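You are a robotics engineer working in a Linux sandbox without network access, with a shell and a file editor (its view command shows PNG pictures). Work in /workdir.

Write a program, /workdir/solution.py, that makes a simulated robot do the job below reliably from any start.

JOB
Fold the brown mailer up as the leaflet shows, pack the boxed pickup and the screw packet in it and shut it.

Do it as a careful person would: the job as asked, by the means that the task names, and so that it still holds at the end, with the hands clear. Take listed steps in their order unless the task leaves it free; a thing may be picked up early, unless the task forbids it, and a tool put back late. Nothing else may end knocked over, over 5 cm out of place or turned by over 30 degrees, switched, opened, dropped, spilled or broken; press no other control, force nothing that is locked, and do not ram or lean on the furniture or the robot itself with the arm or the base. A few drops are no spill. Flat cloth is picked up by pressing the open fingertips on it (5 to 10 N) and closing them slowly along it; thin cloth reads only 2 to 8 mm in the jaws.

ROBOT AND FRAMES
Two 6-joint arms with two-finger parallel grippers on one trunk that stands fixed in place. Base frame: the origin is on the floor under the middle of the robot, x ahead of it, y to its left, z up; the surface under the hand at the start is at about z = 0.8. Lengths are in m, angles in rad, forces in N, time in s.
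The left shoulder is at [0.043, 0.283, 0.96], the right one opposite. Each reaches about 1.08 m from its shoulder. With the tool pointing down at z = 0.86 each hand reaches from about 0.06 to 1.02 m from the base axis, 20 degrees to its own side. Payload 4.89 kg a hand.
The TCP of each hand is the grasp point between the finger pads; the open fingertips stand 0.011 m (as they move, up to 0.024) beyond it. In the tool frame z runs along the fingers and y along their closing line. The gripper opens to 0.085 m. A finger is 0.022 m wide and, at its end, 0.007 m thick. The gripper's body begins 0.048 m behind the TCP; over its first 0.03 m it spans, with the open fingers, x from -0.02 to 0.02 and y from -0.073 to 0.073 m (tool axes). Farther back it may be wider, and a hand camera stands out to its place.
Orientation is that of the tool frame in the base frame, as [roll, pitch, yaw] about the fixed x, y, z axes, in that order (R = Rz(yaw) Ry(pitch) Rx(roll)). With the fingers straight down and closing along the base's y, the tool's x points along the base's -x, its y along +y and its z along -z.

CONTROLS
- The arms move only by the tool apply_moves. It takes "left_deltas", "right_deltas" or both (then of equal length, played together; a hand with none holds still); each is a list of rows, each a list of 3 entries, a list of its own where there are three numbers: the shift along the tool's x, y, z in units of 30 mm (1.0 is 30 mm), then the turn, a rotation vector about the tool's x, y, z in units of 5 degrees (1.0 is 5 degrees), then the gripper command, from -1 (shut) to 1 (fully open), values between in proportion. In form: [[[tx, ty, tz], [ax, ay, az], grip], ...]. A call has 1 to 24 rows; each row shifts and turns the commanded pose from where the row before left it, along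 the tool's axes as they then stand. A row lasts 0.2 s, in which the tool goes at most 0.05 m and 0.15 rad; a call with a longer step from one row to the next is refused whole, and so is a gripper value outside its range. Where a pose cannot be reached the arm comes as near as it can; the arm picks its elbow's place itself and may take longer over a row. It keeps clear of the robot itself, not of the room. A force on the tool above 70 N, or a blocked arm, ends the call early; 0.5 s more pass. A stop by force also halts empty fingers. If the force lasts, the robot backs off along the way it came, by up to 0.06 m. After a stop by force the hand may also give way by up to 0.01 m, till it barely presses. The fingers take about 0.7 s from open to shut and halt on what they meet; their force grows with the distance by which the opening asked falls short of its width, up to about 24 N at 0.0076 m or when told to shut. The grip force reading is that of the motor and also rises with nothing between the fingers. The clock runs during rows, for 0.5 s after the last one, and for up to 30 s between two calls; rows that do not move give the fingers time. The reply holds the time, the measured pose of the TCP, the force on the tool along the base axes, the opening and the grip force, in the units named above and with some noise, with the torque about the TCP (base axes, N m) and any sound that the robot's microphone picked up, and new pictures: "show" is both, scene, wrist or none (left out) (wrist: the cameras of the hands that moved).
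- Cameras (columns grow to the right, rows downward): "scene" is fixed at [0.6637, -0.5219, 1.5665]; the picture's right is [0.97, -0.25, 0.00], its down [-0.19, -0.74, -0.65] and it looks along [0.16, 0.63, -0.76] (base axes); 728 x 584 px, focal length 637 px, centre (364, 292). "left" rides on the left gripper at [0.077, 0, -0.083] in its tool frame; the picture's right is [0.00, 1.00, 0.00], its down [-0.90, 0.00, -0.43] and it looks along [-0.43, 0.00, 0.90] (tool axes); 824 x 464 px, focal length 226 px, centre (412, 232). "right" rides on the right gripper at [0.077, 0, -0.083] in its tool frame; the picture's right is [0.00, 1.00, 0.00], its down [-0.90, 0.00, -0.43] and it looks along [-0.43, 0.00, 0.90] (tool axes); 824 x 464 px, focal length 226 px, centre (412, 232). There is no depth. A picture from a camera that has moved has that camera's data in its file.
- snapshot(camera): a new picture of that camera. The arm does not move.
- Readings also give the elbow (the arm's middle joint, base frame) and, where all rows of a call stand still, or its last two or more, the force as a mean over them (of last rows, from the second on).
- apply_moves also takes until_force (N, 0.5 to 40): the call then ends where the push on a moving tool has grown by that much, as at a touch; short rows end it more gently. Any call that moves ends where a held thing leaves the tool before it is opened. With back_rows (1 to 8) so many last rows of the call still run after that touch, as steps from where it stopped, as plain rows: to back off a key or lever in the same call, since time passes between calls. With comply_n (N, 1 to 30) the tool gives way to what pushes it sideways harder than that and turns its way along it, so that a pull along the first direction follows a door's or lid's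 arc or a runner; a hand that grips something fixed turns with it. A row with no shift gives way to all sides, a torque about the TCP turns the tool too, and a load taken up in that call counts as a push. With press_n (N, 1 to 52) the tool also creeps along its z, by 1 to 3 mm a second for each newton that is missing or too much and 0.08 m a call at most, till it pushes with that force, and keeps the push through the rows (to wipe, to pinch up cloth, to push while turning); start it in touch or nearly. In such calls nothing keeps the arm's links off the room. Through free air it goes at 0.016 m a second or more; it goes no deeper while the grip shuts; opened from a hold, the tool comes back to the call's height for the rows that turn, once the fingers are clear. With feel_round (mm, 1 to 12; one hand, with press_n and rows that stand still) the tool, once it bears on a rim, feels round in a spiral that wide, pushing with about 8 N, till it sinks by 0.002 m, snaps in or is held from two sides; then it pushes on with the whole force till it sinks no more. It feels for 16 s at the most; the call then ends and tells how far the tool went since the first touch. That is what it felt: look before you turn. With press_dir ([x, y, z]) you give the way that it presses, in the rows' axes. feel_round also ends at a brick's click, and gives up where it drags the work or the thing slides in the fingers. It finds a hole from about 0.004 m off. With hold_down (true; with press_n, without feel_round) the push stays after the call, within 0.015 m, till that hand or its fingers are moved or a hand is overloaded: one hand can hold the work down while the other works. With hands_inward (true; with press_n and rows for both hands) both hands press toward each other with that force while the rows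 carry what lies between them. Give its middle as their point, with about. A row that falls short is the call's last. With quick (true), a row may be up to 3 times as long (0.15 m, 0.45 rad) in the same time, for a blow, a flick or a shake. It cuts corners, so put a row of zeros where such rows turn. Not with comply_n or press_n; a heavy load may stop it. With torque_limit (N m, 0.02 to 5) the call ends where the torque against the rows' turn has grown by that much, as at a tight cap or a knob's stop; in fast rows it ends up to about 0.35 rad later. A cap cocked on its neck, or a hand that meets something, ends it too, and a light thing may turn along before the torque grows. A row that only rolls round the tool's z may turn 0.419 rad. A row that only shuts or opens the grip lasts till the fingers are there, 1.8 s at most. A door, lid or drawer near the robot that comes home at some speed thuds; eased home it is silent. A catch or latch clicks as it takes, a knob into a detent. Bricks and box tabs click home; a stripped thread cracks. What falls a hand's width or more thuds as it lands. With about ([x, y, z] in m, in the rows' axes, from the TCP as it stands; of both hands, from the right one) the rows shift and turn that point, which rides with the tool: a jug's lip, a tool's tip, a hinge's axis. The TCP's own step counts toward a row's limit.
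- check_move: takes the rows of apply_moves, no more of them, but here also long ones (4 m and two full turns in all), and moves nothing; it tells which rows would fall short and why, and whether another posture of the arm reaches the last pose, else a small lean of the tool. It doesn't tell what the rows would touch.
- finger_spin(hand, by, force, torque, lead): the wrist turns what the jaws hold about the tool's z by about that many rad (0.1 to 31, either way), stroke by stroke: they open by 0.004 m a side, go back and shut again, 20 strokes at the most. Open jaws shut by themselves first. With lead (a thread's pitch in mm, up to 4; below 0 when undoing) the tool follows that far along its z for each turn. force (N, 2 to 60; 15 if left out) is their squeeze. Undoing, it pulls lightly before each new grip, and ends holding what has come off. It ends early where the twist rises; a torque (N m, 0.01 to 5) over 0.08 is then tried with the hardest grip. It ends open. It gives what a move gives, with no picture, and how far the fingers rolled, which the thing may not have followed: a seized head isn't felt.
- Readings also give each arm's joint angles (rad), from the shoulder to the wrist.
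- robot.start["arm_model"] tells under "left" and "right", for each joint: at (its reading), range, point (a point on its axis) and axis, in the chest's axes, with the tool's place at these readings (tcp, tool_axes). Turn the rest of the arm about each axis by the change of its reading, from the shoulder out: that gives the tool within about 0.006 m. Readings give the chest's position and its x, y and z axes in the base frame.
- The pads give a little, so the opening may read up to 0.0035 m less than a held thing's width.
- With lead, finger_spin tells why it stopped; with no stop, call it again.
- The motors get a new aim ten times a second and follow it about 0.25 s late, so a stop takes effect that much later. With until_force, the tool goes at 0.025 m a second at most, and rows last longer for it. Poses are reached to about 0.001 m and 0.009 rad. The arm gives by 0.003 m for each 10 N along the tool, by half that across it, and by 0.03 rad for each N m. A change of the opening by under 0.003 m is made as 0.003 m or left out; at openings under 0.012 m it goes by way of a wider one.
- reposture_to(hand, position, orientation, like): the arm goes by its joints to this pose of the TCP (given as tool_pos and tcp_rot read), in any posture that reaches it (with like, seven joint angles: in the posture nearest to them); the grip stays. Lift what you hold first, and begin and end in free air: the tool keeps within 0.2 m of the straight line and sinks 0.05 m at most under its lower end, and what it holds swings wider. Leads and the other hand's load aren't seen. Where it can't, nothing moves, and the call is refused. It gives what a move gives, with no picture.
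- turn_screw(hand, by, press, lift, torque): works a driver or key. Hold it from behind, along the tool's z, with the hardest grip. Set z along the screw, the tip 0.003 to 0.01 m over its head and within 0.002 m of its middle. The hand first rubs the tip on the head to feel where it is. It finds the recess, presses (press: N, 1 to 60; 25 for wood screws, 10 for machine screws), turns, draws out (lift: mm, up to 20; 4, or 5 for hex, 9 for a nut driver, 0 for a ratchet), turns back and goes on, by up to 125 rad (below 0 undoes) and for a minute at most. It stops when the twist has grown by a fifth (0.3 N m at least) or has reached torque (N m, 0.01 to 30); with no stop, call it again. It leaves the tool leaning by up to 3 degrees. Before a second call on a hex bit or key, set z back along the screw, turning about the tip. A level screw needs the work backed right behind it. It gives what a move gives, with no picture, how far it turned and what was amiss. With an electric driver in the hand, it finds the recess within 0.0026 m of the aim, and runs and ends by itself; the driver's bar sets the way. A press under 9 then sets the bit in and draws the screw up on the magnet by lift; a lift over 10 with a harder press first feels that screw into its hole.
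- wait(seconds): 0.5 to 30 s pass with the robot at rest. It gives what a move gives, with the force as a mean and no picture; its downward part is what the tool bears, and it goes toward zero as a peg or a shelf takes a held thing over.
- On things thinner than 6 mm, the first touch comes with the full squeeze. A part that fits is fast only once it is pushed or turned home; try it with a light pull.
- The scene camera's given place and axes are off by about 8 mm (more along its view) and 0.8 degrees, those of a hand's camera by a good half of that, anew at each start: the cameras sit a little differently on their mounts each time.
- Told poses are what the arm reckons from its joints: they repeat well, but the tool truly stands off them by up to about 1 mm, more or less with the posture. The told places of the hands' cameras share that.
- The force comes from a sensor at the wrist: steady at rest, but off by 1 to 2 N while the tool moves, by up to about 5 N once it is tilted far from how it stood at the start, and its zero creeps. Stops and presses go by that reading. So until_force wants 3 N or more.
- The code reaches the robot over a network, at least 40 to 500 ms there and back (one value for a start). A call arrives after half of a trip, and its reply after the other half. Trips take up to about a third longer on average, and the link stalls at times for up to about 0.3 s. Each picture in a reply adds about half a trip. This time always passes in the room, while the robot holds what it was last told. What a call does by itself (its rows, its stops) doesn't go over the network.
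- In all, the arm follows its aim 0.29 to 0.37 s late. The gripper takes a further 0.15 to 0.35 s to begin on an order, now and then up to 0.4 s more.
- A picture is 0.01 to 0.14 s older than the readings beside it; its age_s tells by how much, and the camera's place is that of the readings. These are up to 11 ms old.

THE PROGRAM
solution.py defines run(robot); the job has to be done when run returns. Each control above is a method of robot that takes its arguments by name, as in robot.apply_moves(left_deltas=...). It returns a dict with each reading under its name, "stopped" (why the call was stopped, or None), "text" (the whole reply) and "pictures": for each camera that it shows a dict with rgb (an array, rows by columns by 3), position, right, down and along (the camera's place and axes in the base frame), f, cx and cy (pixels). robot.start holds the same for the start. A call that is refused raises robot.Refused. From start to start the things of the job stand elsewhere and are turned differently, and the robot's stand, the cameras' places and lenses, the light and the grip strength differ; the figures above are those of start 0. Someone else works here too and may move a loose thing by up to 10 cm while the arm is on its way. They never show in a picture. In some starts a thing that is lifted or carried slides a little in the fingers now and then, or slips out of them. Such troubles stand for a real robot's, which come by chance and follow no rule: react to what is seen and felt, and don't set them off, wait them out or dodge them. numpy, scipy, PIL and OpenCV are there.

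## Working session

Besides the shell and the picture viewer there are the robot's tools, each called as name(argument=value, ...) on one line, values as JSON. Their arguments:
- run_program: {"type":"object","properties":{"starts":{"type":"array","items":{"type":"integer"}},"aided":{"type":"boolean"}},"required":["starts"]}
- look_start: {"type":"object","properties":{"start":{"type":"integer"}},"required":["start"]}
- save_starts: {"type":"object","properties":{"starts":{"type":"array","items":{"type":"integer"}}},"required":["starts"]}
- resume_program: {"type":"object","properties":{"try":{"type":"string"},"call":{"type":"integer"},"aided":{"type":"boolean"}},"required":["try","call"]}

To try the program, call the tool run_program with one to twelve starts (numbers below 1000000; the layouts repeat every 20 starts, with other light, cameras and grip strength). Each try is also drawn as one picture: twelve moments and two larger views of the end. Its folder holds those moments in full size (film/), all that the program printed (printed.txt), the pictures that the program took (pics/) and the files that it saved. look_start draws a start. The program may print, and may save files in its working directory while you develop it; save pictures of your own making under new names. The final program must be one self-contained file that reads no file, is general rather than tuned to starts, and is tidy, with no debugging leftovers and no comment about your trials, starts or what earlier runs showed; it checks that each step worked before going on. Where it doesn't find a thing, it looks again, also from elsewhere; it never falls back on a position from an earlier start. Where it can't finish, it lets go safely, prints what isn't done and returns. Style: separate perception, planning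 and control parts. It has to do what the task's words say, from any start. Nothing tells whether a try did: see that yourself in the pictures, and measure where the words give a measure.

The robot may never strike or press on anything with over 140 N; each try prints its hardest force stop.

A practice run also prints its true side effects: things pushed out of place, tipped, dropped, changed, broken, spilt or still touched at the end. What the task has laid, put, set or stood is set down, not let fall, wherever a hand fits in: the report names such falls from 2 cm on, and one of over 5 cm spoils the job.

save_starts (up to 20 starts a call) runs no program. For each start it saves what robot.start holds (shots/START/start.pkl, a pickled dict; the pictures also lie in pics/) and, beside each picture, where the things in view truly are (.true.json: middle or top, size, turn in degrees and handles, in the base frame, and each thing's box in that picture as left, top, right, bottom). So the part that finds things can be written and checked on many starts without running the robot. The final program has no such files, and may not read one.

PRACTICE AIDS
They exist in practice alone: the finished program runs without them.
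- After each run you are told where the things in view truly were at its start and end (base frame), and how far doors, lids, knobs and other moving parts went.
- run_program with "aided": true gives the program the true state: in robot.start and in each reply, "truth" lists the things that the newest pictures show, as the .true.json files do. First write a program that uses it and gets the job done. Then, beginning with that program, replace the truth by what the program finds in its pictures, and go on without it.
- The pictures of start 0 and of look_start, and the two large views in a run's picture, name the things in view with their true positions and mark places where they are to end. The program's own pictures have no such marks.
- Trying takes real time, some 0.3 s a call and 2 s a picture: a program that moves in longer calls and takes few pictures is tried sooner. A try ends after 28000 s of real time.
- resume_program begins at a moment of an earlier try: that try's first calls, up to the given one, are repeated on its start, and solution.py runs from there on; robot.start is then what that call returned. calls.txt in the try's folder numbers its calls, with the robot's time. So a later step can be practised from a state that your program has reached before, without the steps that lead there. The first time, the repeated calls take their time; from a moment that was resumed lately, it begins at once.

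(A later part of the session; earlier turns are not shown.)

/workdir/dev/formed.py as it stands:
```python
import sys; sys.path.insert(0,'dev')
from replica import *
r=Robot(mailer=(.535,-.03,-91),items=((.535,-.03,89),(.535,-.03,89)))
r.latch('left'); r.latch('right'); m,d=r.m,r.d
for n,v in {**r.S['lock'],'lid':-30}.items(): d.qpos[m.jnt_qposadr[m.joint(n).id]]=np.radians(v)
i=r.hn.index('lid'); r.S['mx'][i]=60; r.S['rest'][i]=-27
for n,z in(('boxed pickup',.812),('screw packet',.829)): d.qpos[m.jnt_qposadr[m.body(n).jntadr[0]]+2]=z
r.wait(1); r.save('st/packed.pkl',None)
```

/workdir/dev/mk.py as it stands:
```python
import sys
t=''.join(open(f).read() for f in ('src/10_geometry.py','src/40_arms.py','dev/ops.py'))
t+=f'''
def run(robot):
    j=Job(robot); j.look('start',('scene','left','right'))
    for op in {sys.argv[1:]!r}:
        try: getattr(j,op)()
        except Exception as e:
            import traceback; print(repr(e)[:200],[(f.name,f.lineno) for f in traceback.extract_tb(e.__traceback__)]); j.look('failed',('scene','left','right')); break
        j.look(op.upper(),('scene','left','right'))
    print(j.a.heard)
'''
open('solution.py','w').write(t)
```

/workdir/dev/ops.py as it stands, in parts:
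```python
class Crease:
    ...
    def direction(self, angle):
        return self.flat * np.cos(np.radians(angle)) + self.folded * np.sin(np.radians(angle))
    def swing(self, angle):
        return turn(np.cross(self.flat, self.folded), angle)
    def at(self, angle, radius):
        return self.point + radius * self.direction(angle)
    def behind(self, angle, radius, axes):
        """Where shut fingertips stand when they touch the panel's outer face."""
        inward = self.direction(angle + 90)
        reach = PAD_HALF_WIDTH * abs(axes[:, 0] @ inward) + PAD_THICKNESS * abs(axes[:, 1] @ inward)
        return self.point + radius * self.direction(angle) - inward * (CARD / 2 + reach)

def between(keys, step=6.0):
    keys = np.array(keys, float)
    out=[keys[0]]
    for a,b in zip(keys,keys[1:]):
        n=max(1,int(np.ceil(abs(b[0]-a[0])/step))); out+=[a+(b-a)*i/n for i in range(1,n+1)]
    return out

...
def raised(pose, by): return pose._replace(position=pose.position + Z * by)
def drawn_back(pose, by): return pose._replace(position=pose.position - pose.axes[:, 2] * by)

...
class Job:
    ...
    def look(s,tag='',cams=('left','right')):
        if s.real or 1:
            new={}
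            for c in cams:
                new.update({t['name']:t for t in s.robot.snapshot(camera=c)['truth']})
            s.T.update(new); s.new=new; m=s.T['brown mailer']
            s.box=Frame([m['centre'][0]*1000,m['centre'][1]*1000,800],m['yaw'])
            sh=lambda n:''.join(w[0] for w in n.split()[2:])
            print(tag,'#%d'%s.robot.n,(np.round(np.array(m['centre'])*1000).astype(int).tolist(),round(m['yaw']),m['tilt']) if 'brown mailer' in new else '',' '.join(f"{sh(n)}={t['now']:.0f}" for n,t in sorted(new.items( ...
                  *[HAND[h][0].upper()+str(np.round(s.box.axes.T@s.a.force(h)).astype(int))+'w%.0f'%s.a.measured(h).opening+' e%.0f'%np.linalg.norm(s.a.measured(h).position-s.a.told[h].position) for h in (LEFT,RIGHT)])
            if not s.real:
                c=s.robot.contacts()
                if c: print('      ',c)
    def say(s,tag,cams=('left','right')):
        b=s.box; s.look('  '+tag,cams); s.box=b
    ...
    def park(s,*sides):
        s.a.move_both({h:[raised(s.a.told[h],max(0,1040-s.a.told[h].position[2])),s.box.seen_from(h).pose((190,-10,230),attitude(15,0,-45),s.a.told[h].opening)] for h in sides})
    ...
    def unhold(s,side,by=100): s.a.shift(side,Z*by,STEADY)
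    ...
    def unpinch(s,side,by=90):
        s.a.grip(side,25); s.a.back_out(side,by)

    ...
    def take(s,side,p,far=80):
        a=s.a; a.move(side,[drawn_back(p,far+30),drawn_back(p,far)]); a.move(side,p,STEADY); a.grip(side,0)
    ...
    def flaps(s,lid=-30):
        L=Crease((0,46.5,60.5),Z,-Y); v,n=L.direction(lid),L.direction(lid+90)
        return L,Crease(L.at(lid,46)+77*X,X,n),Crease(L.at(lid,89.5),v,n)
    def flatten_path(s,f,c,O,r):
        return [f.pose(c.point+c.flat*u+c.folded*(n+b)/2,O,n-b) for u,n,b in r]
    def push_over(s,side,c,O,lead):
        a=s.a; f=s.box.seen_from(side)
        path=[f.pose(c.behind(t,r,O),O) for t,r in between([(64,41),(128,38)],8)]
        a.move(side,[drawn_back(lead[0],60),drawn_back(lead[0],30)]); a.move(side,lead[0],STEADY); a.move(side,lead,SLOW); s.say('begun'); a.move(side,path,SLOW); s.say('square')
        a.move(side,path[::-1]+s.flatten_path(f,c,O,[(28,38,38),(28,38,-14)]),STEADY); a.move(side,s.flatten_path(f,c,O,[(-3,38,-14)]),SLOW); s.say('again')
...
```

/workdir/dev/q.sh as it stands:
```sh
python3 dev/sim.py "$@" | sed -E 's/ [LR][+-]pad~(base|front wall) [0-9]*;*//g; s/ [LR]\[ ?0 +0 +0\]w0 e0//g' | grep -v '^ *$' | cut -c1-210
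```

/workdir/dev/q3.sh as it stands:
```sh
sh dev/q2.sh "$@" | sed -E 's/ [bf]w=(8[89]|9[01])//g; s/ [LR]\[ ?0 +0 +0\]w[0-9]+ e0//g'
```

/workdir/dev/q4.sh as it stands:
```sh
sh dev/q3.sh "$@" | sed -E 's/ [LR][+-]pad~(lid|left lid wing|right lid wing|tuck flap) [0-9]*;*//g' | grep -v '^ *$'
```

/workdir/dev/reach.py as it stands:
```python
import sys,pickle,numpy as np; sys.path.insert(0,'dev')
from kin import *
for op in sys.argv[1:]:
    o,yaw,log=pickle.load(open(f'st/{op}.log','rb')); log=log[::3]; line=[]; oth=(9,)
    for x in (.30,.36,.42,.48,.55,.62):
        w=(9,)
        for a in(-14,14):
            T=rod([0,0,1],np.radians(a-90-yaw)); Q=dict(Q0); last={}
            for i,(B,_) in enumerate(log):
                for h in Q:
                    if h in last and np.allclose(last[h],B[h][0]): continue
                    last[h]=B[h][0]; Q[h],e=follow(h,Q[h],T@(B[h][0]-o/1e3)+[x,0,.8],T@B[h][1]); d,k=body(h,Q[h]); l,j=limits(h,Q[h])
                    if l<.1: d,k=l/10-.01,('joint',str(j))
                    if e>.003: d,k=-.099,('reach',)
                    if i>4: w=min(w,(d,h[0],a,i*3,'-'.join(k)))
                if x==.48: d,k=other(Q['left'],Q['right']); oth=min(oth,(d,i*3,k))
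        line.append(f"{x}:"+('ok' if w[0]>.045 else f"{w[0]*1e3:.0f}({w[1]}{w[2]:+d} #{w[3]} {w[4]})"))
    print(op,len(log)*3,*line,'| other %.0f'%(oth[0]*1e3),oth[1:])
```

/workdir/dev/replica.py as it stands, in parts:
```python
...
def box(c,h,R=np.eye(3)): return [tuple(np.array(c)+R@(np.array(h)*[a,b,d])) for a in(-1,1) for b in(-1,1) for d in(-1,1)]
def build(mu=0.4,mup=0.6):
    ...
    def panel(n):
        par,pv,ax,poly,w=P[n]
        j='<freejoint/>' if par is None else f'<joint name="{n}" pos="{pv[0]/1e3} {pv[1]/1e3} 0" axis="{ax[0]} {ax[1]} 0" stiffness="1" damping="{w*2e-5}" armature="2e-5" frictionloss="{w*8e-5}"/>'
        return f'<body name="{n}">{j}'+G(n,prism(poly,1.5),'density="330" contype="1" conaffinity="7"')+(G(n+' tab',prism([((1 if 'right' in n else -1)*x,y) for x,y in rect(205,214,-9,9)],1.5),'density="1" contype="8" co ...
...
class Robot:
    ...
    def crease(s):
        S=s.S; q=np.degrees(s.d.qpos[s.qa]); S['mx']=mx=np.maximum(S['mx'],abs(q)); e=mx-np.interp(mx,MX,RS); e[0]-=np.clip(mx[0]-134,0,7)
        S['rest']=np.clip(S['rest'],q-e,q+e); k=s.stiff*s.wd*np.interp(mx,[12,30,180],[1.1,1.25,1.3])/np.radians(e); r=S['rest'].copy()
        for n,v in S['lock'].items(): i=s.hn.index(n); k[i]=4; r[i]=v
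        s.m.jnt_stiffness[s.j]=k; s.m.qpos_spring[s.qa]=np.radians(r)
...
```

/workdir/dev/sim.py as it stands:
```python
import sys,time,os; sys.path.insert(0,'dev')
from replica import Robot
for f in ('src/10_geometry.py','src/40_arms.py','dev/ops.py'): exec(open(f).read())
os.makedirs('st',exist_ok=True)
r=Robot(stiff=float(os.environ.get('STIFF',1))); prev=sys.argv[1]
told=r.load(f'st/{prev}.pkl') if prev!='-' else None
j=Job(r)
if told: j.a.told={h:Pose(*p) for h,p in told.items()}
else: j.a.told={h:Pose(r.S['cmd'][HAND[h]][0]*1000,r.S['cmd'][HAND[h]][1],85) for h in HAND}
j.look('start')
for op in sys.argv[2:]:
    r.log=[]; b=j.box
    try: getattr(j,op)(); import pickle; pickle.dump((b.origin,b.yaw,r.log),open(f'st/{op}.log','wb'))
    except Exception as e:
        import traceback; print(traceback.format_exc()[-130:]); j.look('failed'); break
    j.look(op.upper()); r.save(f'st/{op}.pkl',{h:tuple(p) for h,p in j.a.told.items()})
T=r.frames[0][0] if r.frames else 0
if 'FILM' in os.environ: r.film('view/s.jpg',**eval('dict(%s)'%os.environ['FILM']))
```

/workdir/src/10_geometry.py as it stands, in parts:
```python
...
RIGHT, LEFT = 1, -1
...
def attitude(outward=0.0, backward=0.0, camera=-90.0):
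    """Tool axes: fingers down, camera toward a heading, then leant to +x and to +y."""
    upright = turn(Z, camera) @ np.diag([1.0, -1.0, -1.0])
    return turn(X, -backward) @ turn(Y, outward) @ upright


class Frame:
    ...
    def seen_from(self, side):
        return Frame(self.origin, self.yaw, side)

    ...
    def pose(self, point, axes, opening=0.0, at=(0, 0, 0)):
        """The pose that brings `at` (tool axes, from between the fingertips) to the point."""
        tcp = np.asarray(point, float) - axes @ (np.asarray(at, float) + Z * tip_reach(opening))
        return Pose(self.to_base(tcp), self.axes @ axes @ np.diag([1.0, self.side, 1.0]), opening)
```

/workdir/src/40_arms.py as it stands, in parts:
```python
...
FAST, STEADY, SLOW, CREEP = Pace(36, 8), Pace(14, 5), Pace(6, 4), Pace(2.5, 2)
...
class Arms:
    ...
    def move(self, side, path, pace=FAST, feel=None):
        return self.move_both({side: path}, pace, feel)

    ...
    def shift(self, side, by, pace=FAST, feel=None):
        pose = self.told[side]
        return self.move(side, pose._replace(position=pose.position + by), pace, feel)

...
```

View /workdir/view/a.jpg

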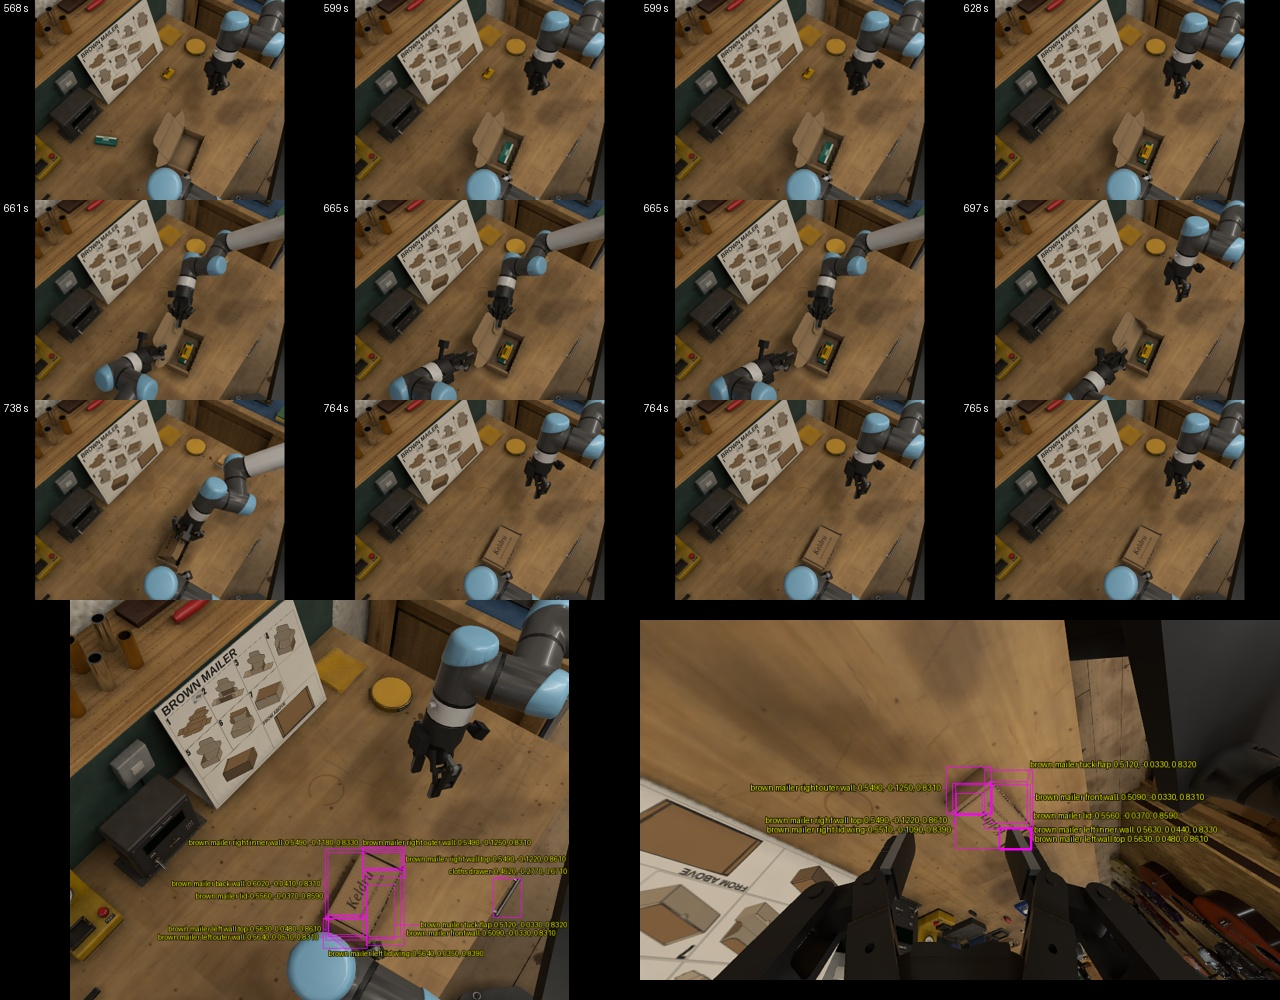

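```bash
cd /workdir
python3 - <<'E'
s=open('dev/replica.py').read()
i=s.index("        S=s.S; q=np.degrees(s.d.qpos[s.qa]); S['mx']"); j=s.index("        for n,v in S['lock']")
s=s[:i]+"""        S=s.S; q=np.degrees(s.d.qpos[s.qa]); g=np.maximum(.555*abs(q)-8,0)
        S['rest']=np.where(q>14,np.maximum(S['rest'],g),np.where(q<-14,np.minimum(S['rest'],-g),S['rest'])); k=s.stiff*s.wd*1.0/np.radians(14); r=np.clip(S['rest'],q-14,q+14)
"""+s[j:]
s=s.replace('frictionloss="{w*8e-5}"','frictionloss="{w*22e-5}"')
open('dev/replica.py','w').write(s)
s=open('dev/sim.py').read()
s=s.replace("stiff=float(os.environ.get('STIFF',1))","stiff=float(os.environ.get('STIFF',1)),mup=float(os.environ.get('MUP',.6))")
open('dev/sim.py','w').write(s)
s=open('dev/ops.py').read()
i=s.index('    def push_over(')
s=s[:i]+'''    def wing(s,side):
        a=s.a; f=s.box.seen_from(side); L,c,_=s.flaps(); O=attitude(68,30,-180)
        path=[f.pose(c.behind(t,r,c.swing(k)@O),c.swing(k)@O) for t,r,k in between([(-30,42,0),(64,41,0),(120,39,5),(162,38,22)],8)]
        a.move(side,[drawn_back(path[0],60),drawn_back(path[0],30)]); a.move(side,path[0],STEADY); a.move(side,path[:9],SLOW); s.say('begun'); a.move(side,path[9:],SLOW); s.say('over')
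        a.move(side,path[:10:-1]+[drawn_back(path[11],50)],STEADY); s.say('rest')
    def wingR(s):
        a=s.a; L,c,_=s.flaps(); p=s.box.seen_from(LEFT).pose(L.at(-30,42)+56*X,attitude(68,30,-180),60)
        s.take(LEFT,p,85); s.say('held'); s.wing(RIGHT); s.park(RIGHT)
    TL,TC=20,-180
    def tuck(s):
        a=s.a; L,w,c=s.flaps(); O=attitude(s.TL,25,s.TC); f=s.box; U=attitude(s.TL,5,s.TC)
        path=[f.pose(c.at(t,52)+(-15,12,-14),U) for t, in between([(-22,),(28,)],8)]+[f.pose(c.behind(t,r,attitude(s.TL,b,s.TC))-15*X,attitude(s.TL,b,s.TC)) for t,r,b in between([(38,42,5),(80,41,20),(122,40,10)])]
        a.move(RIGHT,[raised(path[0],55)]*2); a.move(RIGHT,path[0],STEADY); a.move(RIGHT,path[:9],SLOW); s.say('begun'); a.move(RIGHT,path[9:]+path[-1:]*8,SLOW); s.say('over')
        a.move(RIGHT,path[:8:-1]+[raised(path[9],40)],STEADY); s.say('rest')
    def wingL(s):
        a=s.a; L,w,c=s.flaps(); p=s.box.pose(c.at(62,14)-15*X,attitude(s.TL,30-62,s.TC),50)
        s.take(RIGHT,p,45); s.say('held'); s.unpinch(LEFT,90); a.shift(RIGHT,-2*Z); s.wing(LEFT); a.shift(RIGHT,2*Z); s.unpinch(RIGHT,55); s.park(LEFT)
    def cradle(s,lid,tuck,rear=38,front=30):
        L,_,c=s.flaps(lid); A=L.at(lid,89.5-rear)-c.folded*1.5; B=c.at(tuck,front)-c.direction(tuck+90)*1.5; d=A-B
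        return s.box.pose((A+B)/2,attitude(s.TL,-np.degrees(np.arctan2(d[2],d[1])),s.TC),np.linalg.norm(d),at=(0,0,4))
    def shut(s):
        a=s.a; f=s.box; L,_,c=s.flaps(); O=attitude(s.TL,30,s.TC)
        a.move(RIGHT,s.flatten_path(f,c,O,[(55,40,-16)]*2)); a.move(RIGHT,s.flatten_path(f,c,O,[(30,38,-16),(4,37,-14)]),SLOW); s.say('square'); a.move(RIGHT,s.flatten_path(f,c,O,[(-8,36,-6)])+[s.cradle(-30,112,18,37)],SLOW); s.say('cradled')
        for k in([(-30,112,18,37),(0,114,22,36)],[(0,114,22,36),(52,120,30,33)],[(52,120,30,33),(60,120,32,30),(68,108,34,22)]):
            a.move(RIGHT,[s.cradle(*q) for q in between(k,3)],SLOW); s.say('swing')
        R=lambda t,r,w,b:f.pose(L.at(t,r)-L.direction(t+90)*1.5,attitude(s.TL,b,s.TC),w,at=(0,w/2,4))
        a.move(RIGHT,[R(*k) for k in between([(68,56,38,-16),(72,56,50,-20),(93,56,60,-32)],1.5)],CREEP); s.say('down')
        a.shift(RIGHT,Z*40,SLOW); s.say('up'); s.park(RIGHT)
'''
open('dev/ops.py','w').write(s)
E
python3 dev/formed.py; MUP=.5 STIFF=1.1 sh dev/q4.sh packed P wingR tuck wingL shut; python3 dev/reach.py wingR tuck wingL shut; python3 dev/mk.py wingR tuck wingL shut
```

```text
start #2 ([535, -30, 802], -91, 0) l=-28
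P #6 ([535, -30, 802], -91, 0) l=-28
  held #12 ([532, -37, 802], -92, 0) l=-29 L[-1  0  1]w3 e1
       Lpalm~left lid wing 5
  begun #18 ([530, -35, 802], -93, 0) l=-29 rlw=32 L[-1 -2  2]w3 e1 R[ 0  1 -1]w0 e0
       Lpalm~left lid wing 4; R-follower~right lid wing 3
  over #22 ([532, -36, 802], -92, 0) l=-29 rlw=166 L[-2  1  2]w3 e1 R[ 1 -1  1]w0 e1
       Lpalm~left lid wing 5; R-follower~right lid wing 2;
  rest #26 ([533, -37, 802], -91, 0) l=-29 rlw=84 L[-1  0  1]w3 e0
       Lpalm~left lid wing 3;
WINGR #30 ([533, -38, 802], -91, 0) l=-29 rlw=84 L[-1  0  1]w3 e0
       Lpalm~left lid wing 1
  begun #36 ([532, -37, 802], -92, 0) l=-28 rlw=84 tf=42 L[-1 -3  2]w3 e1 R[0 2 2]w0 e1
       Lpalm~left lid wing 3; R-follower~tuck flap 4
  over #40 ([531, -37, 802], -92, 0) l=-29 rlw=84 tf=120 L[ 0 -1  0]w3 e0 R[0 0 5]w0 e1
       Lpalm~left lid wing 1; R-follower~tuck flap 4;
  rest #44 ([532, -37, 802], -92, 0) l=-29 rlw=84 tf=58 L[ 0 -1  0]w3 e0
       Lpalm~left lid wing 1;
TUCK #47 ([532, -37, 802], -92, 0) l=-29 rlw=84 tf=58 L[ 0 -1  0]w3 e0
  held #53 ([531, -37, 802], -92, 0) l=-29 rlw=84 tf=63 L[ 0 -3  1]w3 e1 R[0 3 4]w3 e1
       Lpalm~left lid wing 2;
  begun #62 ([527, -38, 802], -91, 0) llw=29 l=-31 rlw=84 tf=63 L[ 0  2 -1]w0 e0 R[ 0 -3  0]w3 e1
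       L+follower~left lid wing 2; Lpalm~left lid wing 2;
  over #66 ([528, -37, 802], -92, 0) llw=162 l=-30 rlw=84 tf=62 L[-2 -1  2]w0 e1 R[2 1 2]w3 e1
  rest #70 ([529, -37, 802], -92, 0) llw=82 l=-30 rlw=84 tf=62 R[0 1 2]w3 e0
WINGL #77 ([531, -37, 802], -92, 0) llw=82 l=-27 rlw=84 tf=58
  square #82 ([531, -37, 802], -92, 0) llw=82 l=-20 rlw=84 tf=73 R[1 1 6]w50 e2
  cradled #86 ([531, -38, 802], -92, 0) llw=82 l=-23 rlw=84 tf=61 R[0 1 2]w38 e0
       R-follower~tuck flap 1;
  swing #90 ([508, -38, 802], -99, 0) llw=82 l=-12 rlw=84 tf=69 R[0 1 3]w38 e1
       R-follower~tuck flap 3;
  swing #94 ([511, -42, 802], -98, 0) llw=87 l=38 rlw=87 tf=115 R[ 1 -2  6]w37 e2
       R-follower~tuck flap 5;
  swing #98 ([511, -42, 802], -97, 1) llw=88 l=54 rlw=88 tf=107 R[ 0 -4 21]w41 e6
  down #102 ([521, -43, 802], -94, 0) llw=88 l=85 rlw=88 tf=58 R[-4  3 20]w60 e4
  up #106 ([529, -40, 802], -95, 0) llw=88 l=74 rlw=88 tf=61 R[0 0 1]w59 e0
SHUT #110 ([530, -40, 802], -95, 0) llw=88 l=42 rlw=88 tf=59
wingR 135 0.3:-10(r-14 #96 joint-2) 0.36:ok 0.42:ok 0.48:ok 0.55:ok 0.62:ok | other 109 (90, ('fingers', 'fingers'))
tuck 81 0.3:ok 0.36:ok 0.42:ok 0.48:ok 0.55:ok 0.62:ok | other 63 (54, ('fingers', 'fingers'))
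wingL 117 0.3:-10(l+14 #69 joint-2) 0.36:ok 0.42:ok 0.48:ok 0.55:ok 0.62:ok | other 41 (63, ('fingers', 'fingers'))
shut 111 0.3:ok 0.36:ok 0.42:ok 0.48:ok 0.55:ok 0.62:-222(r+14 #81 joint-2) | other 112 (0, ('knuckle', 'cam'))
```

```bash
cd /workdir && python3 - <<'E'
s=open('dev/ops.py').read()
s=s.replace("(80,41,20),(122,40,10)]","(80,41,20),(134,40,10)]")
s=s.replace("L.at(-30,42)+56*X","L.at(-30,44)+60*X")
i=s.index('    def shut(')
s=s[:i]+'''    def shut(s):
        a=s.a; f=s.box; L,_,c=s.flaps()
        p=f.seen_from(LEFT).pose((89.5,-8,62.3),attitude(20,0,0),0,at=(-5.5,0,0))
        a.move(LEFT,[raised(p,110),raised(p,50)]); a.move(LEFT,raised(p,5),STEADY); a.move(LEFT,raised(p,-7),CREEP); s.say('held')
        T=lambda t,r,w,b:f.pose(c.at(t,r)-c.direction(t+90)*1.5,attitude(s.TL,b,s.TC),w,at=(0,-w/2-1,4))
        P=[T(*k) for k in between([(64,43,56,52),(90,40,52,50),(108,38,42,42)],6)]
        a.move(RIGHT,[raised(P[0],50)]*2); a.move(RIGHT,P[:6],SLOW); s.say('square'); a.move(RIGHT,P[6:]+[s.cradle(-30,114,24,37)],SLOW); s.say('cradled')
        for k in([(-30,114,24,37),(0,116,25,36)],[(0,116,25,36),(52,122,29,34)],[(52,122,29,34),(60,121,31,31)],[(60,121,31,31),(68,108,34,22)]):
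            a.move(RIGHT,[s.cradle(*q) for q in between(k,3)],SLOW); s.say('swing')
        R=lambda t,r,w,b:f.pose(L.at(t,r)-L.direction(t+90)*1.5,attitude(s.TL,b,s.TC),w,at=(0,w/2,4))
        a.move(RIGHT,[R(*k) for k in between([(68,56,38,-16),(72,56,50,-20),(93,56,60,-32)],1.5)],CREEP); s.say('down')
        a.shift(RIGHT,Z*40,SLOW); s.say('up'); s.unhold(LEFT,50); s.park(LEFT,RIGHT)
'''
open('dev/ops.py','w').write(s)
E
MUP=.5 STIFF=1.1 sh dev/q4.sh P wingR tuck wingL shut | grep -v palm| tail -24; python3 dev/reach.py shut; python3 dev/mk.py wingR tuck wingL shut
```

```text
  rest #40 ([532, -32, 802], -92, 0) l=-29 rlw=83 tf=65 L[0 0 1]w3 e0
TUCK #43 ([532, -32, 802], -92, 0) l=-29 rlw=83 tf=65 L[0 0 1]w3 e0
  held #49 ([532, -32, 802], -92, 0) l=-29 rlw=83 tf=63 L[ 0 -1  1]w3 e0 R[0 1 2]w3 e1
  begun #58 ([526, -33, 802], -91, 0) llw=28 l=-32 rlw=83 tf=65 L[-1  2  0]w0 e0 R[ 1 -3 -1]w3 e1
  over #62 ([527, -33, 802], -92, 0) llw=161 l=-31 rlw=83 tf=65 L[-2 -1  1]w0 e1 R[3 1 0]w3 e0
  rest #66 ([527, -32, 802], -92, 0) llw=81 l=-31 rlw=83 tf=65
WINGL #73 ([530, -32, 802], -92, 0) llw=81 l=-27 rlw=83 tf=65
  held #79 ([530, -32, 802], -92, 0) llw=81 l=-27 rlw=83 tf=65 L[ 0 -2 22]w0 e6
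       L+pad~left wall top 12; L-pad~left wall top 9
  square #84 ([530, -32, 802], -92, 0) llw=81 l=-22 rlw=83 tf=77 L[-5 -1 18]w0 e6 R[-2  1  6]w51 e1
       L+pad~left wall top 12; L-pad~left wall top 9;
  cradled #88 ([530, -33, 802], -92, 0) llw=81 l=-24 rlw=83 tf=113 L[-5  1 18]w0 e6 R[-3  1  6]w36 e1
       L+pad~left wall top 11; L-pad~left wall top 10;
  swing #92 ([529, -33, 802], -92, 0) llw=81 l=-3 rlw=83 tf=116 L[-5 -1 18]w0 e6 R[-3  1  5]w35 e1
       L+pad~left wall top 11; L-pad~left wall top 9;
  swing #96 ([487, -33, 802], -98, 0) llw=81 l=15 rlw=83 tf=151 R[0 1 2]w32 e1
       L+pad~left wall top 11; L-pad~left outer wall 15; L-pad~left wall top 18; R+link~lid 4;
  swing #100 ([481, -33, 802], -97, 0) llw=81 l=16 rlw=83 tf=150 R[0 2 7]w33 e2
       R+link~lid 12;
  swing #104 ([480, -33, 802], -96, 0) llw=81 l=12 rlw=83 tf=144 R[ 0  1 13]w36 e4
  down #108 ([478, -37, 802], -94, 0) bw=80 fw=86 llw=88 l=60 rlw=88 tf=76 R[ 2 -4 67]w61 e17
  up #112 ([492, -36, 802], -92, 0) llw=87 l=30 rlw=87 tf=81 L[-1  0  0]w0 e0 R[ 1 -1  2]w59 e1
SHUT #117 ([493, -36, 802], -92, 0) llw=85 l=25 rlw=85 tf=76
       L+pad~left outer wall 2; R+link~lid 3; R-link~tuck flap 3;
shut 141 0.3:ok 0.36:ok 0.42:ok 0.48:ok 0.55:-238(r+14 #111 joint-2) 0.62:-99(r+14 #24 reach) | other 22 (6, ('cam', 'cam'))
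```

```bash
cd /workdir && python3 - <<'E'
s=open('dev/ops.py').read()
i=s.index('    def shut(')
s=s[:i]+'''    def catch(s):
        a=s.a; f=s.box; L,_,c=s.flaps()
        T=lambda t,r,w,b:f.pose(c.at(t,r)-c.direction(t+90)*1.5,attitude(s.TL,b,s.TC),w,at=(0,-w/2-1,4))
        P=[T(*k) for k in between([(62,47,62,50),(90,42,58,50),(120,42,46,40)],6)]
        a.move(RIGHT,[raised(P[0],40)]*2); a.move(RIGHT,P[:6],SLOW); s.say('square'); a.move(RIGHT,P[6:]+[s.cradle(-30,126,27,43)],SLOW); s.say('cradled')
    def shut(s):
        a=s.a; f=s.box; L,_,c=s.flaps()
        for k in([(-30,126,27,43),(0,126,27,43)],[(0,126,27,43),(25,126,27,43)],[(25,126,27,43),(50,124,29,36)],[(50,124,29,36),(60,121,31,31)],[(60,121,31,31),(68,108,34,22)]):
            a.move(RIGHT,[s.cradle(*q) for q in between(k,3)],SLOW); s.say('swing')
        R=lambda t,r,w,b:f.pose(L.at(t,r)-L.direction(t+90)*1.5,attitude(s.TL,b,s.TC),w,at=(0,w/2,4))
        a.move(RIGHT,[R(*k) for k in between([(68,56,38,-16),(72,56,50,-20),(93,56,60,-32)],1.5)],CREEP); s.say('down')
        a.shift(RIGHT,Z*40,SLOW); s.say('up'); s.park(LEFT,RIGHT)
'''
s=s.replace("(162,38,22)","(167,38,24)")
open('dev/ops.py','w').write(s)
E
sh dev/q4.sh P wingR tuck wingL | tail -1; for m in .3 .5 .9; do echo mu $m; MUP=$m sh dev/q4.sh wingL catch shut | sed -E 's/ [lr]lw=8[4-9]//g'; done; echo; MUP=.3 sh dev/q4.sh catch shut
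```

```text
WINGL #73 ([530, -32, 802], -92, 0) llw=84 l=-27 rlw=85 tf=65
mu .3
start #2 ([530, -32, 802], -92, 0) l=-27 tf=65
  square #7 ([530, -32, 802], -92, 0) l=-20 tf=72 R[0 1 3]w57 e1
  cradled #11 ([530, -32, 802], -92, 0) l=-26 tf=126 R[0 0 4]w36 e1
CATCH #14 ([530, -32, 802], -92, 0) l=-26 tf=126 R[0 0 4]w36 e1
  swing #18 ([530, -32, 802], -92, 0) tf=126 R[0 1 4]w36 e1
  swing #22 ([530, -32, 802], -92, 0) l=24 tf=126 R[ 0 -1  4]w36 e1
  swing #26 ([530, -32, 802], -92, 0) l=50 tf=123 R[ 1 -2  3]w33 e1
  swing #30 ([533, -32, 802], -92, 0) l=61 tf=115 R[ 0 -2  3]w33 e1
  swing #34 ([536, -32, 802], -92, 0) fw=87 l=70 tf=101 R[0 0 4]w35 e1
  down #38 ([535, -32, 802], -92, 0) l=93 tf=86 R[0 0 2]w59 e1
  up #42 ([535, -32, 802], -92, 0) l=93 tf=86
SHUT #46 ([535, -32, 802], -92, 0) l=93 tf=86
mu .5
start #2 ([530, -32, 802], -92, 0) l=-27 tf=65
  square #7 ([530, -32, 802], -92, 0) l=-24 tf=81 R[0 1 5]w57 e1
  cradled #11 ([530, -32, 802], -92, 0) l=-23 tf=128 R[0 1 5]w36 e1
CATCH #14 ([530, -32, 802], -92, 0) l=-23 tf=128 R[0 1 5]w36 e1
  swing #18 ([530, -32, 802], -92, 0) tf=126 R[0 0 4]w36 e1
  swing #22 ([530, -32, 802], -92, 0) l=24 tf=126 R[ 1 -1  4]w36 e1
  swing #26 ([531, -32, 802], -92, 0) l=50 tf=122 R[ 1 -2  4]w33 e1
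  swing #30 ([533, -32, 802], -92, 0) l=61 tf=115 R[ 1 -2  4]w33 e1
  swing #34 ([534, -32, 802], -92, 0) fw=87 l=71 tf=100 R[0 0 4]w35 e1
  down #38 ([534, -32, 802], -92, 0) l=93 tf=86 R[1 0 2]w59 e1
  up #42 ([534, -32, 802], -92, 0) l=93 tf=86
SHUT #46 ([534, -32, 802], -92, 0) l=93 tf=86
mu .9
start #2 ([530, -32, 802], -92, 0) l=-27 tf=65
  square #7 ([530, -32, 802], -92, 0) l=-28 tf=89 R[1 0 4]w57 e1
  cradled #11 ([530, -32, 802], -92, 0) l=-27 tf=126 R[0 0 3]w36 e1
CATCH #14 ([530, -32, 802], -92, 0) l=-27 tf=126 R[0 0 3]w36 e1
  swing #18 ([530, -32, 802], -92, 0) tf=126 R[0 1 4]w36 e1
  swing #22 ([530, -32, 802], -92, 0) l=24 tf=126 R[ 0 -1  4]w36 e1
  swing #26 ([530, -32, 802], -92, 0) l=50 tf=122 R[ 1 -2  5]w33 e2
  swing #30 ([532, -32, 802], -92, 0) l=61 tf=115 R[ 1 -2  4]w33 e2
  swing #34 ([534, -32, 802], -92, 0) l=71 tf=100 R[ 0 -1  4]w35 e1
  down #38 ([534, -32, 802], -92, 0) l=94 tf=85 R[ 1 -1  2]w59 e1
  up #42 ([534, -32, 802], -92, 0) l=94 tf=85
SHUT #46 ([534, -32, 802], -92, 0) l=94 tf=85

start #2 ([530, -32, 802], -92, 0) llw=84 l=-27 rlw=85 tf=126 R[0 0 2]w36 e1
  swing #6 ([530, -32, 802], -92, 0) llw=84 rlw=85 tf=126 R[0 1 4]w36 e1
  swing #10 ([530, -32, 802], -92, 0) llw=85 l=24 rlw=86 tf=126 R[ 0 -1  4]w36 e1
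  swing #14 ([530, -32, 802], -92, 0) llw=88 l=50 rlw=88 tf=123 R[ 1 -2  4]w33 e1
  swing #18 ([533, -32, 802], -92, 0) llw=88 l=61 rlw=88 tf=115 R[ 0 -1  3]w33 e1
  swing #22 ([536, -32, 802], -92, 0) fw=87 llw=88 l=70 rlw=88 tf=101 R[0 0 4]w35 e1
  down #26 ([535, -32, 802], -92, 0) llw=88 l=93 rlw=88 tf=86 R[0 0 2]w59 e1
  up #30 ([535, -32, 802], -92, 0) llw=88 l=93 rlw=88 tf=86
SHUT #34 ([535, -32, 802], -92, 0) llw=88 l=93 rlw=88 tf=86
```

```bash
cd /workdir && python3 - <<'E'
s=open('dev/ops.py').read()
s=s.replace("and not ('ear' in n and 82<t['now']<92))","and not ('ear' in n and 82<t['now']<92) and not (s.T.get('brown mailer lid',{}).get('now',0)**2>25 and 'wall' in n and 80<t['now']<100))")
open('dev/ops.py','w').write(s)
E
python3 dev/mk.py wingR tuck wingL catch shut; python3 dev/reach.py catch shut
```

```text
catch 33 0.3:ok 0.36:ok 0.42:ok 0.48:ok 0.55:-99(r+14 #15 reach) 0.62:-99(r+14 #15 reach) | other 111 (0, ('knuckle', 'cam'))
shut 93 0.3:ok 0.36:ok 0.42:ok 0.48:ok 0.55:ok 0.62:ok | other 120 (18, ('knuckle', 'cam'))
```

resume_program(try="035_start13", call=371, aided=true)

```text
start 13: the program ran to its end; ended at 759 s after 99 calls; force stops 0; side effects: none; picture: runs/037_start13/film.png
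truly, at the start (base frame, m): brown mailer middle [0.629, -0.102, 0.801], turned -83.0 degrees; boxed pickup middle [0.871, 0.053, 0.809], turned -164.0 degrees; brown mailer inside top [0.633, -0.101, 0.803], turned -83.0 degrees; screw packet middle [0.763, -0.382, 0.808], turned -101.0 degrees; brown mailer right front ear middle [0.567, -0.215, 0.801], turned to -0.0 degrees (shut 90.0, open 0.0); brown mailer right inner wall middle [0.65, -0.283, 0.801], turned to -0.0 degrees (shut 90.0, open 0.0); brown mailer right wall top middle [0.647, -0.252, 0.801], turned to -0.0 degrees (shut 90.0, open 0.0); brown mailer right outer wall middle [0.643, -0.219, 0.801], turned to -0.0 degrees (shut 90.0, open 0.0); brown mailer front wall middle [0.554, -0.11, 0.801], turned to -0.0 degrees (shut 90.0, open 0.0); brown mailer right back ear middle [0.715, -0.197, 0.801], turned to 0.0 degrees (shut 90.0, open 0.0); felt polishing block middle [0.539, -0.557, 0.818], turned -104.0 degrees; brown mailer back wall middle [0.705, -0.093, 0.801], turned to -0.0 degrees (shut 90.0, open 0.0); brown mailer right lid wing middle [0.79, -0.182, 0.801], turned to 0.0 degrees (shut 90.0, open 0.0); brown mailer left front ear middle [0.543, -0.006, 0.801], turned to -0.0 degrees (shut 90.0, open 0.0); brown mailer left outer wall middle [0.616, 0.015, 0.801], turned to -0.0 degrees (shut 90.0, open 0.0); brown mailer lid middle [0.779, -0.084, 0.801], turned to -0.0 degrees (shut 90.0, open 0.0)
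truly, at the end (base frame, m): brown mailer right wall top middle [0.533, -0.119, 0.861], turned to 80.8 degrees (shut 90.0, open 0.0); brown mailer left wall top middle [0.54, 0.051, 0.861], turned to 80.6 degrees (shut 90.0, open 0.0); brown mailer right lid wing middle [0.534, -0.111, 0.839], turned to 88.9 degrees (shut 90.0, open 0.0); brown mailer right outer wall middle [0.533, -0.122, 0.831], turned to 89.6 degrees (shut 90.0, open 0.0); brown mailer right inner wall middle [0.533, -0.115, 0.833], turned to 98.4 degrees (shut 90.0, open 0.0); brown mailer left lid wing middle [0.541, 0.043, 0.839], turned to 88.9 degrees (shut 90.0, open 0.0); brown mailer left outer wall middle [0.54, 0.055, 0.831], turned to 89.6 degrees (shut 90.0, open 0.0); brown mailer left inner wall middle [0.54, 0.048, 0.833], turned to 98.6 degrees (shut 90.0, open 0.0); brown mailer lid middle [0.537, -0.034, 0.86], turned to 89.3 degrees (shut 90.0, open 0.0); brown mailer tuck flap middle [0.493, -0.032, 0.834], turned to 90.3 degrees (shut 90.0, open 0.0); brown mailer front wall middle [0.49, -0.032, 0.831], turned to 89.2 degrees (shut 90.0, open 0.0); brown mailer back wall middle [0.582, -0.036, 0.831], turned to 91.1 degrees (shut 90.0, open 0.0); cloths drawer middle [0.452, -0.277, 0.671], slid to 0.0 (shut 0.0, open 0.336); felt polishing block middle [0.539, -0.557, 0.818], turned -104.0 degrees
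truly, parts that move: brown mailer right front ear turns from 90 (shut) to 0 (open) degrees: -0 at the start, -0 to 89.4 on the way, 89.4 at the end; brown mailer right inner wall turns from 90 (shut) to 0 (open) degrees: -0 at the start, -0 to 98.4 on the way, 98.4 at the end; brown mailer right wall top turns from 90 (shut) to 0 (open) degrees: -0 at the start, -0 to 80.8 on the way, 80.8 at the end; brown mailer right outer wall turns from 90 (shut) to 0 (open) degrees: -0 at the start, -0 to 89.6 on the way, 89.6 at the end; brown mailer front wall turns from 90 (shut) to 0 (open) degrees: -0 at the start, -0 to 89.5 on the way, 89.2 at the end; brown mailer right back ear turns from 90 (shut) to 0 (open) degrees: 0 at the start, 0 to 0 on the way, 0 at the end; brown mailer back wall turns from 90 (shut) to 0 (open) degrees: -0 at the start, -0 to 91.3 on the way, 91.1 at the end; brown mailer right lid wing turns from 90 (shut) to 0 (open) degrees: 0 at the start, 0 to 164.4 on the way, 88.9 at the end
start #3 ([536, -31, 801], -92, 0) l=-29 L[0 0 1]w40 e0 R[1 0 1]w64 e0
  held #8 ([535, -33, 801], -92, 0) l=-30 L[1 2 2]w3 e0 R[1 0 1]w64 e0
  begun #13 ([534, -33, 802], -93, 0) l=-30 rlw=27 L[1 0 3]w3 e1 R[0 2 1]w0 e1
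  over #16 ([536, -34, 802], -92, 0) l=-30 rlw=164 L[0 3 1]w3 e1 R[ 2 -2  2]w0 e0
  rest #19 ([536, -34, 801], -92, 0) l=-30 rlw=86 L[1 2 1]w3 e1 R[0 0 2]w0 e1
WINGR #23 ([536, -34, 801], -92, 0) l=-30 rlw=86 L[1 2 1]w3 e1 R[0 0 1]w0 e1
  begun #28 ([534, -33, 802], -93, 0) l=-28 rlw=86 tf=34 L[ 1 -2  3]w3 e1 R[ 1  4 -1]w0 e2
  over #31 ([535, -33, 801], -92, 0) l=-30 rlw=86 tf=129 L[1 1 1]w3 e1 R[1 1 5]w0 e2
  rest #34 ([536, -34, 801], -92, 0) l=-30 rlw=86 tf=71 L[1 2 1]w3 e1 R[0 0 1]w0 e2
TUCK #37 ([536, -34, 801], -92, 0) l=-30 rlw=86 tf=71 L[1 2 1]w3 e1 R[0 0 1]w0 e2
  held #42 ([535, -33, 802], -92, 0) l=-30 rlw=86 tf=62 L[1 2 2]w3 e1 R[0 0 0]w3 e1
  begun #50 ([533, -34, 802], -91, 0) llw=29 l=-32 rlw=86 tf=64 L[2 4 0]w0 e1 R[ 1 -1  2]w3 e1
  over #53 ([533, -34, 801], -92, 0) llw=164 l=-32 rlw=86 tf=64 L[-1  1  2]w0 e1 R[2 0 2]w3 e1
  rest #56 ([533, -34, 801], -92, 0) llw=86 l=-32 rlw=86 tf=64 L[1 3 0]w0 e1 R[1 0 2]w3 e1
WINGL #63 ([536, -34, 801], -92, 0) llw=86 l=-29 rlw=86 tf=62 L[0 0 1]w0 e1 R[ 1 -1  1]w25 e2
  square #67 ([536, -34, 801], -92, 0) llw=86 l=-26 rlw=86 tf=86 L[0 0 1]w0 e1 R[0 1 3]w59 e2
  cradled #70 ([536, -34, 801], -92, 0) llw=86 l=-24 rlw=86 tf=126 L[0 0 1]w0 e1 R[0 1 4]w38 e1
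CATCH #73 ([536, -34, 801], -92, 0) llw=86 l=-24 rlw=86 tf=126 L[0 0 1]w0 e1 R[0 1 4]w38 e1
  swing #76 ([536, -34, 801], -92, 0) bw=90 fw=90 liw=99 llw=86 low=90 lwt=81 riw=98 rlw=86 row=90 rwt=81 tf=125 L[0 1 1]w0 e1 R[1 1 3]w38 e1
  swing #79 ([536, -34, 801], -92, 0) llw=86 l=23 rlw=86 tf=125 L[0 0 1]w0 e1 R[0 0 2]w38 e1
   > 80 stopped in row 10 (right hand): the held thing left the tool; the commanded pose is now the measured one
  swing #83 ([538, -33, 801], -92, 0) llw=88 l=48 rlw=88 tf=121 L[0 0 1]w0 e1 R[1 0 1]w34 e1
  swing #86 ([538, -33, 801], -92, 0) llw=88 l=56 rlw=88 tf=116 L[0 0 0]w0 e1 R[ 0 -3  6]w35 e2
  swing #89 ([539, -33, 801], -92, 0) llw=88 l=65 rlw=88 tf=106 L[0 0 1]w0 e1 R[3 0 5]w38 e1
  down #92 ([536, -34, 801], -92, 0) llw=89 l=89 rlw=89 tf=90 L[0 0 1]w0 e1 R[0 0 4]w62 e0
  up #95 ([536, -34, 801], -92, 0) llw=89 l=89 rlw=89 tf=90 L[0 0 1]w0 e1 R[0 0 0]w61 e1
SHUT #99  llw=89 l=89 rlw=89 tf=90 L[-1  0  1]w0 e0 R[0 0 1]w61 e1
[]
```

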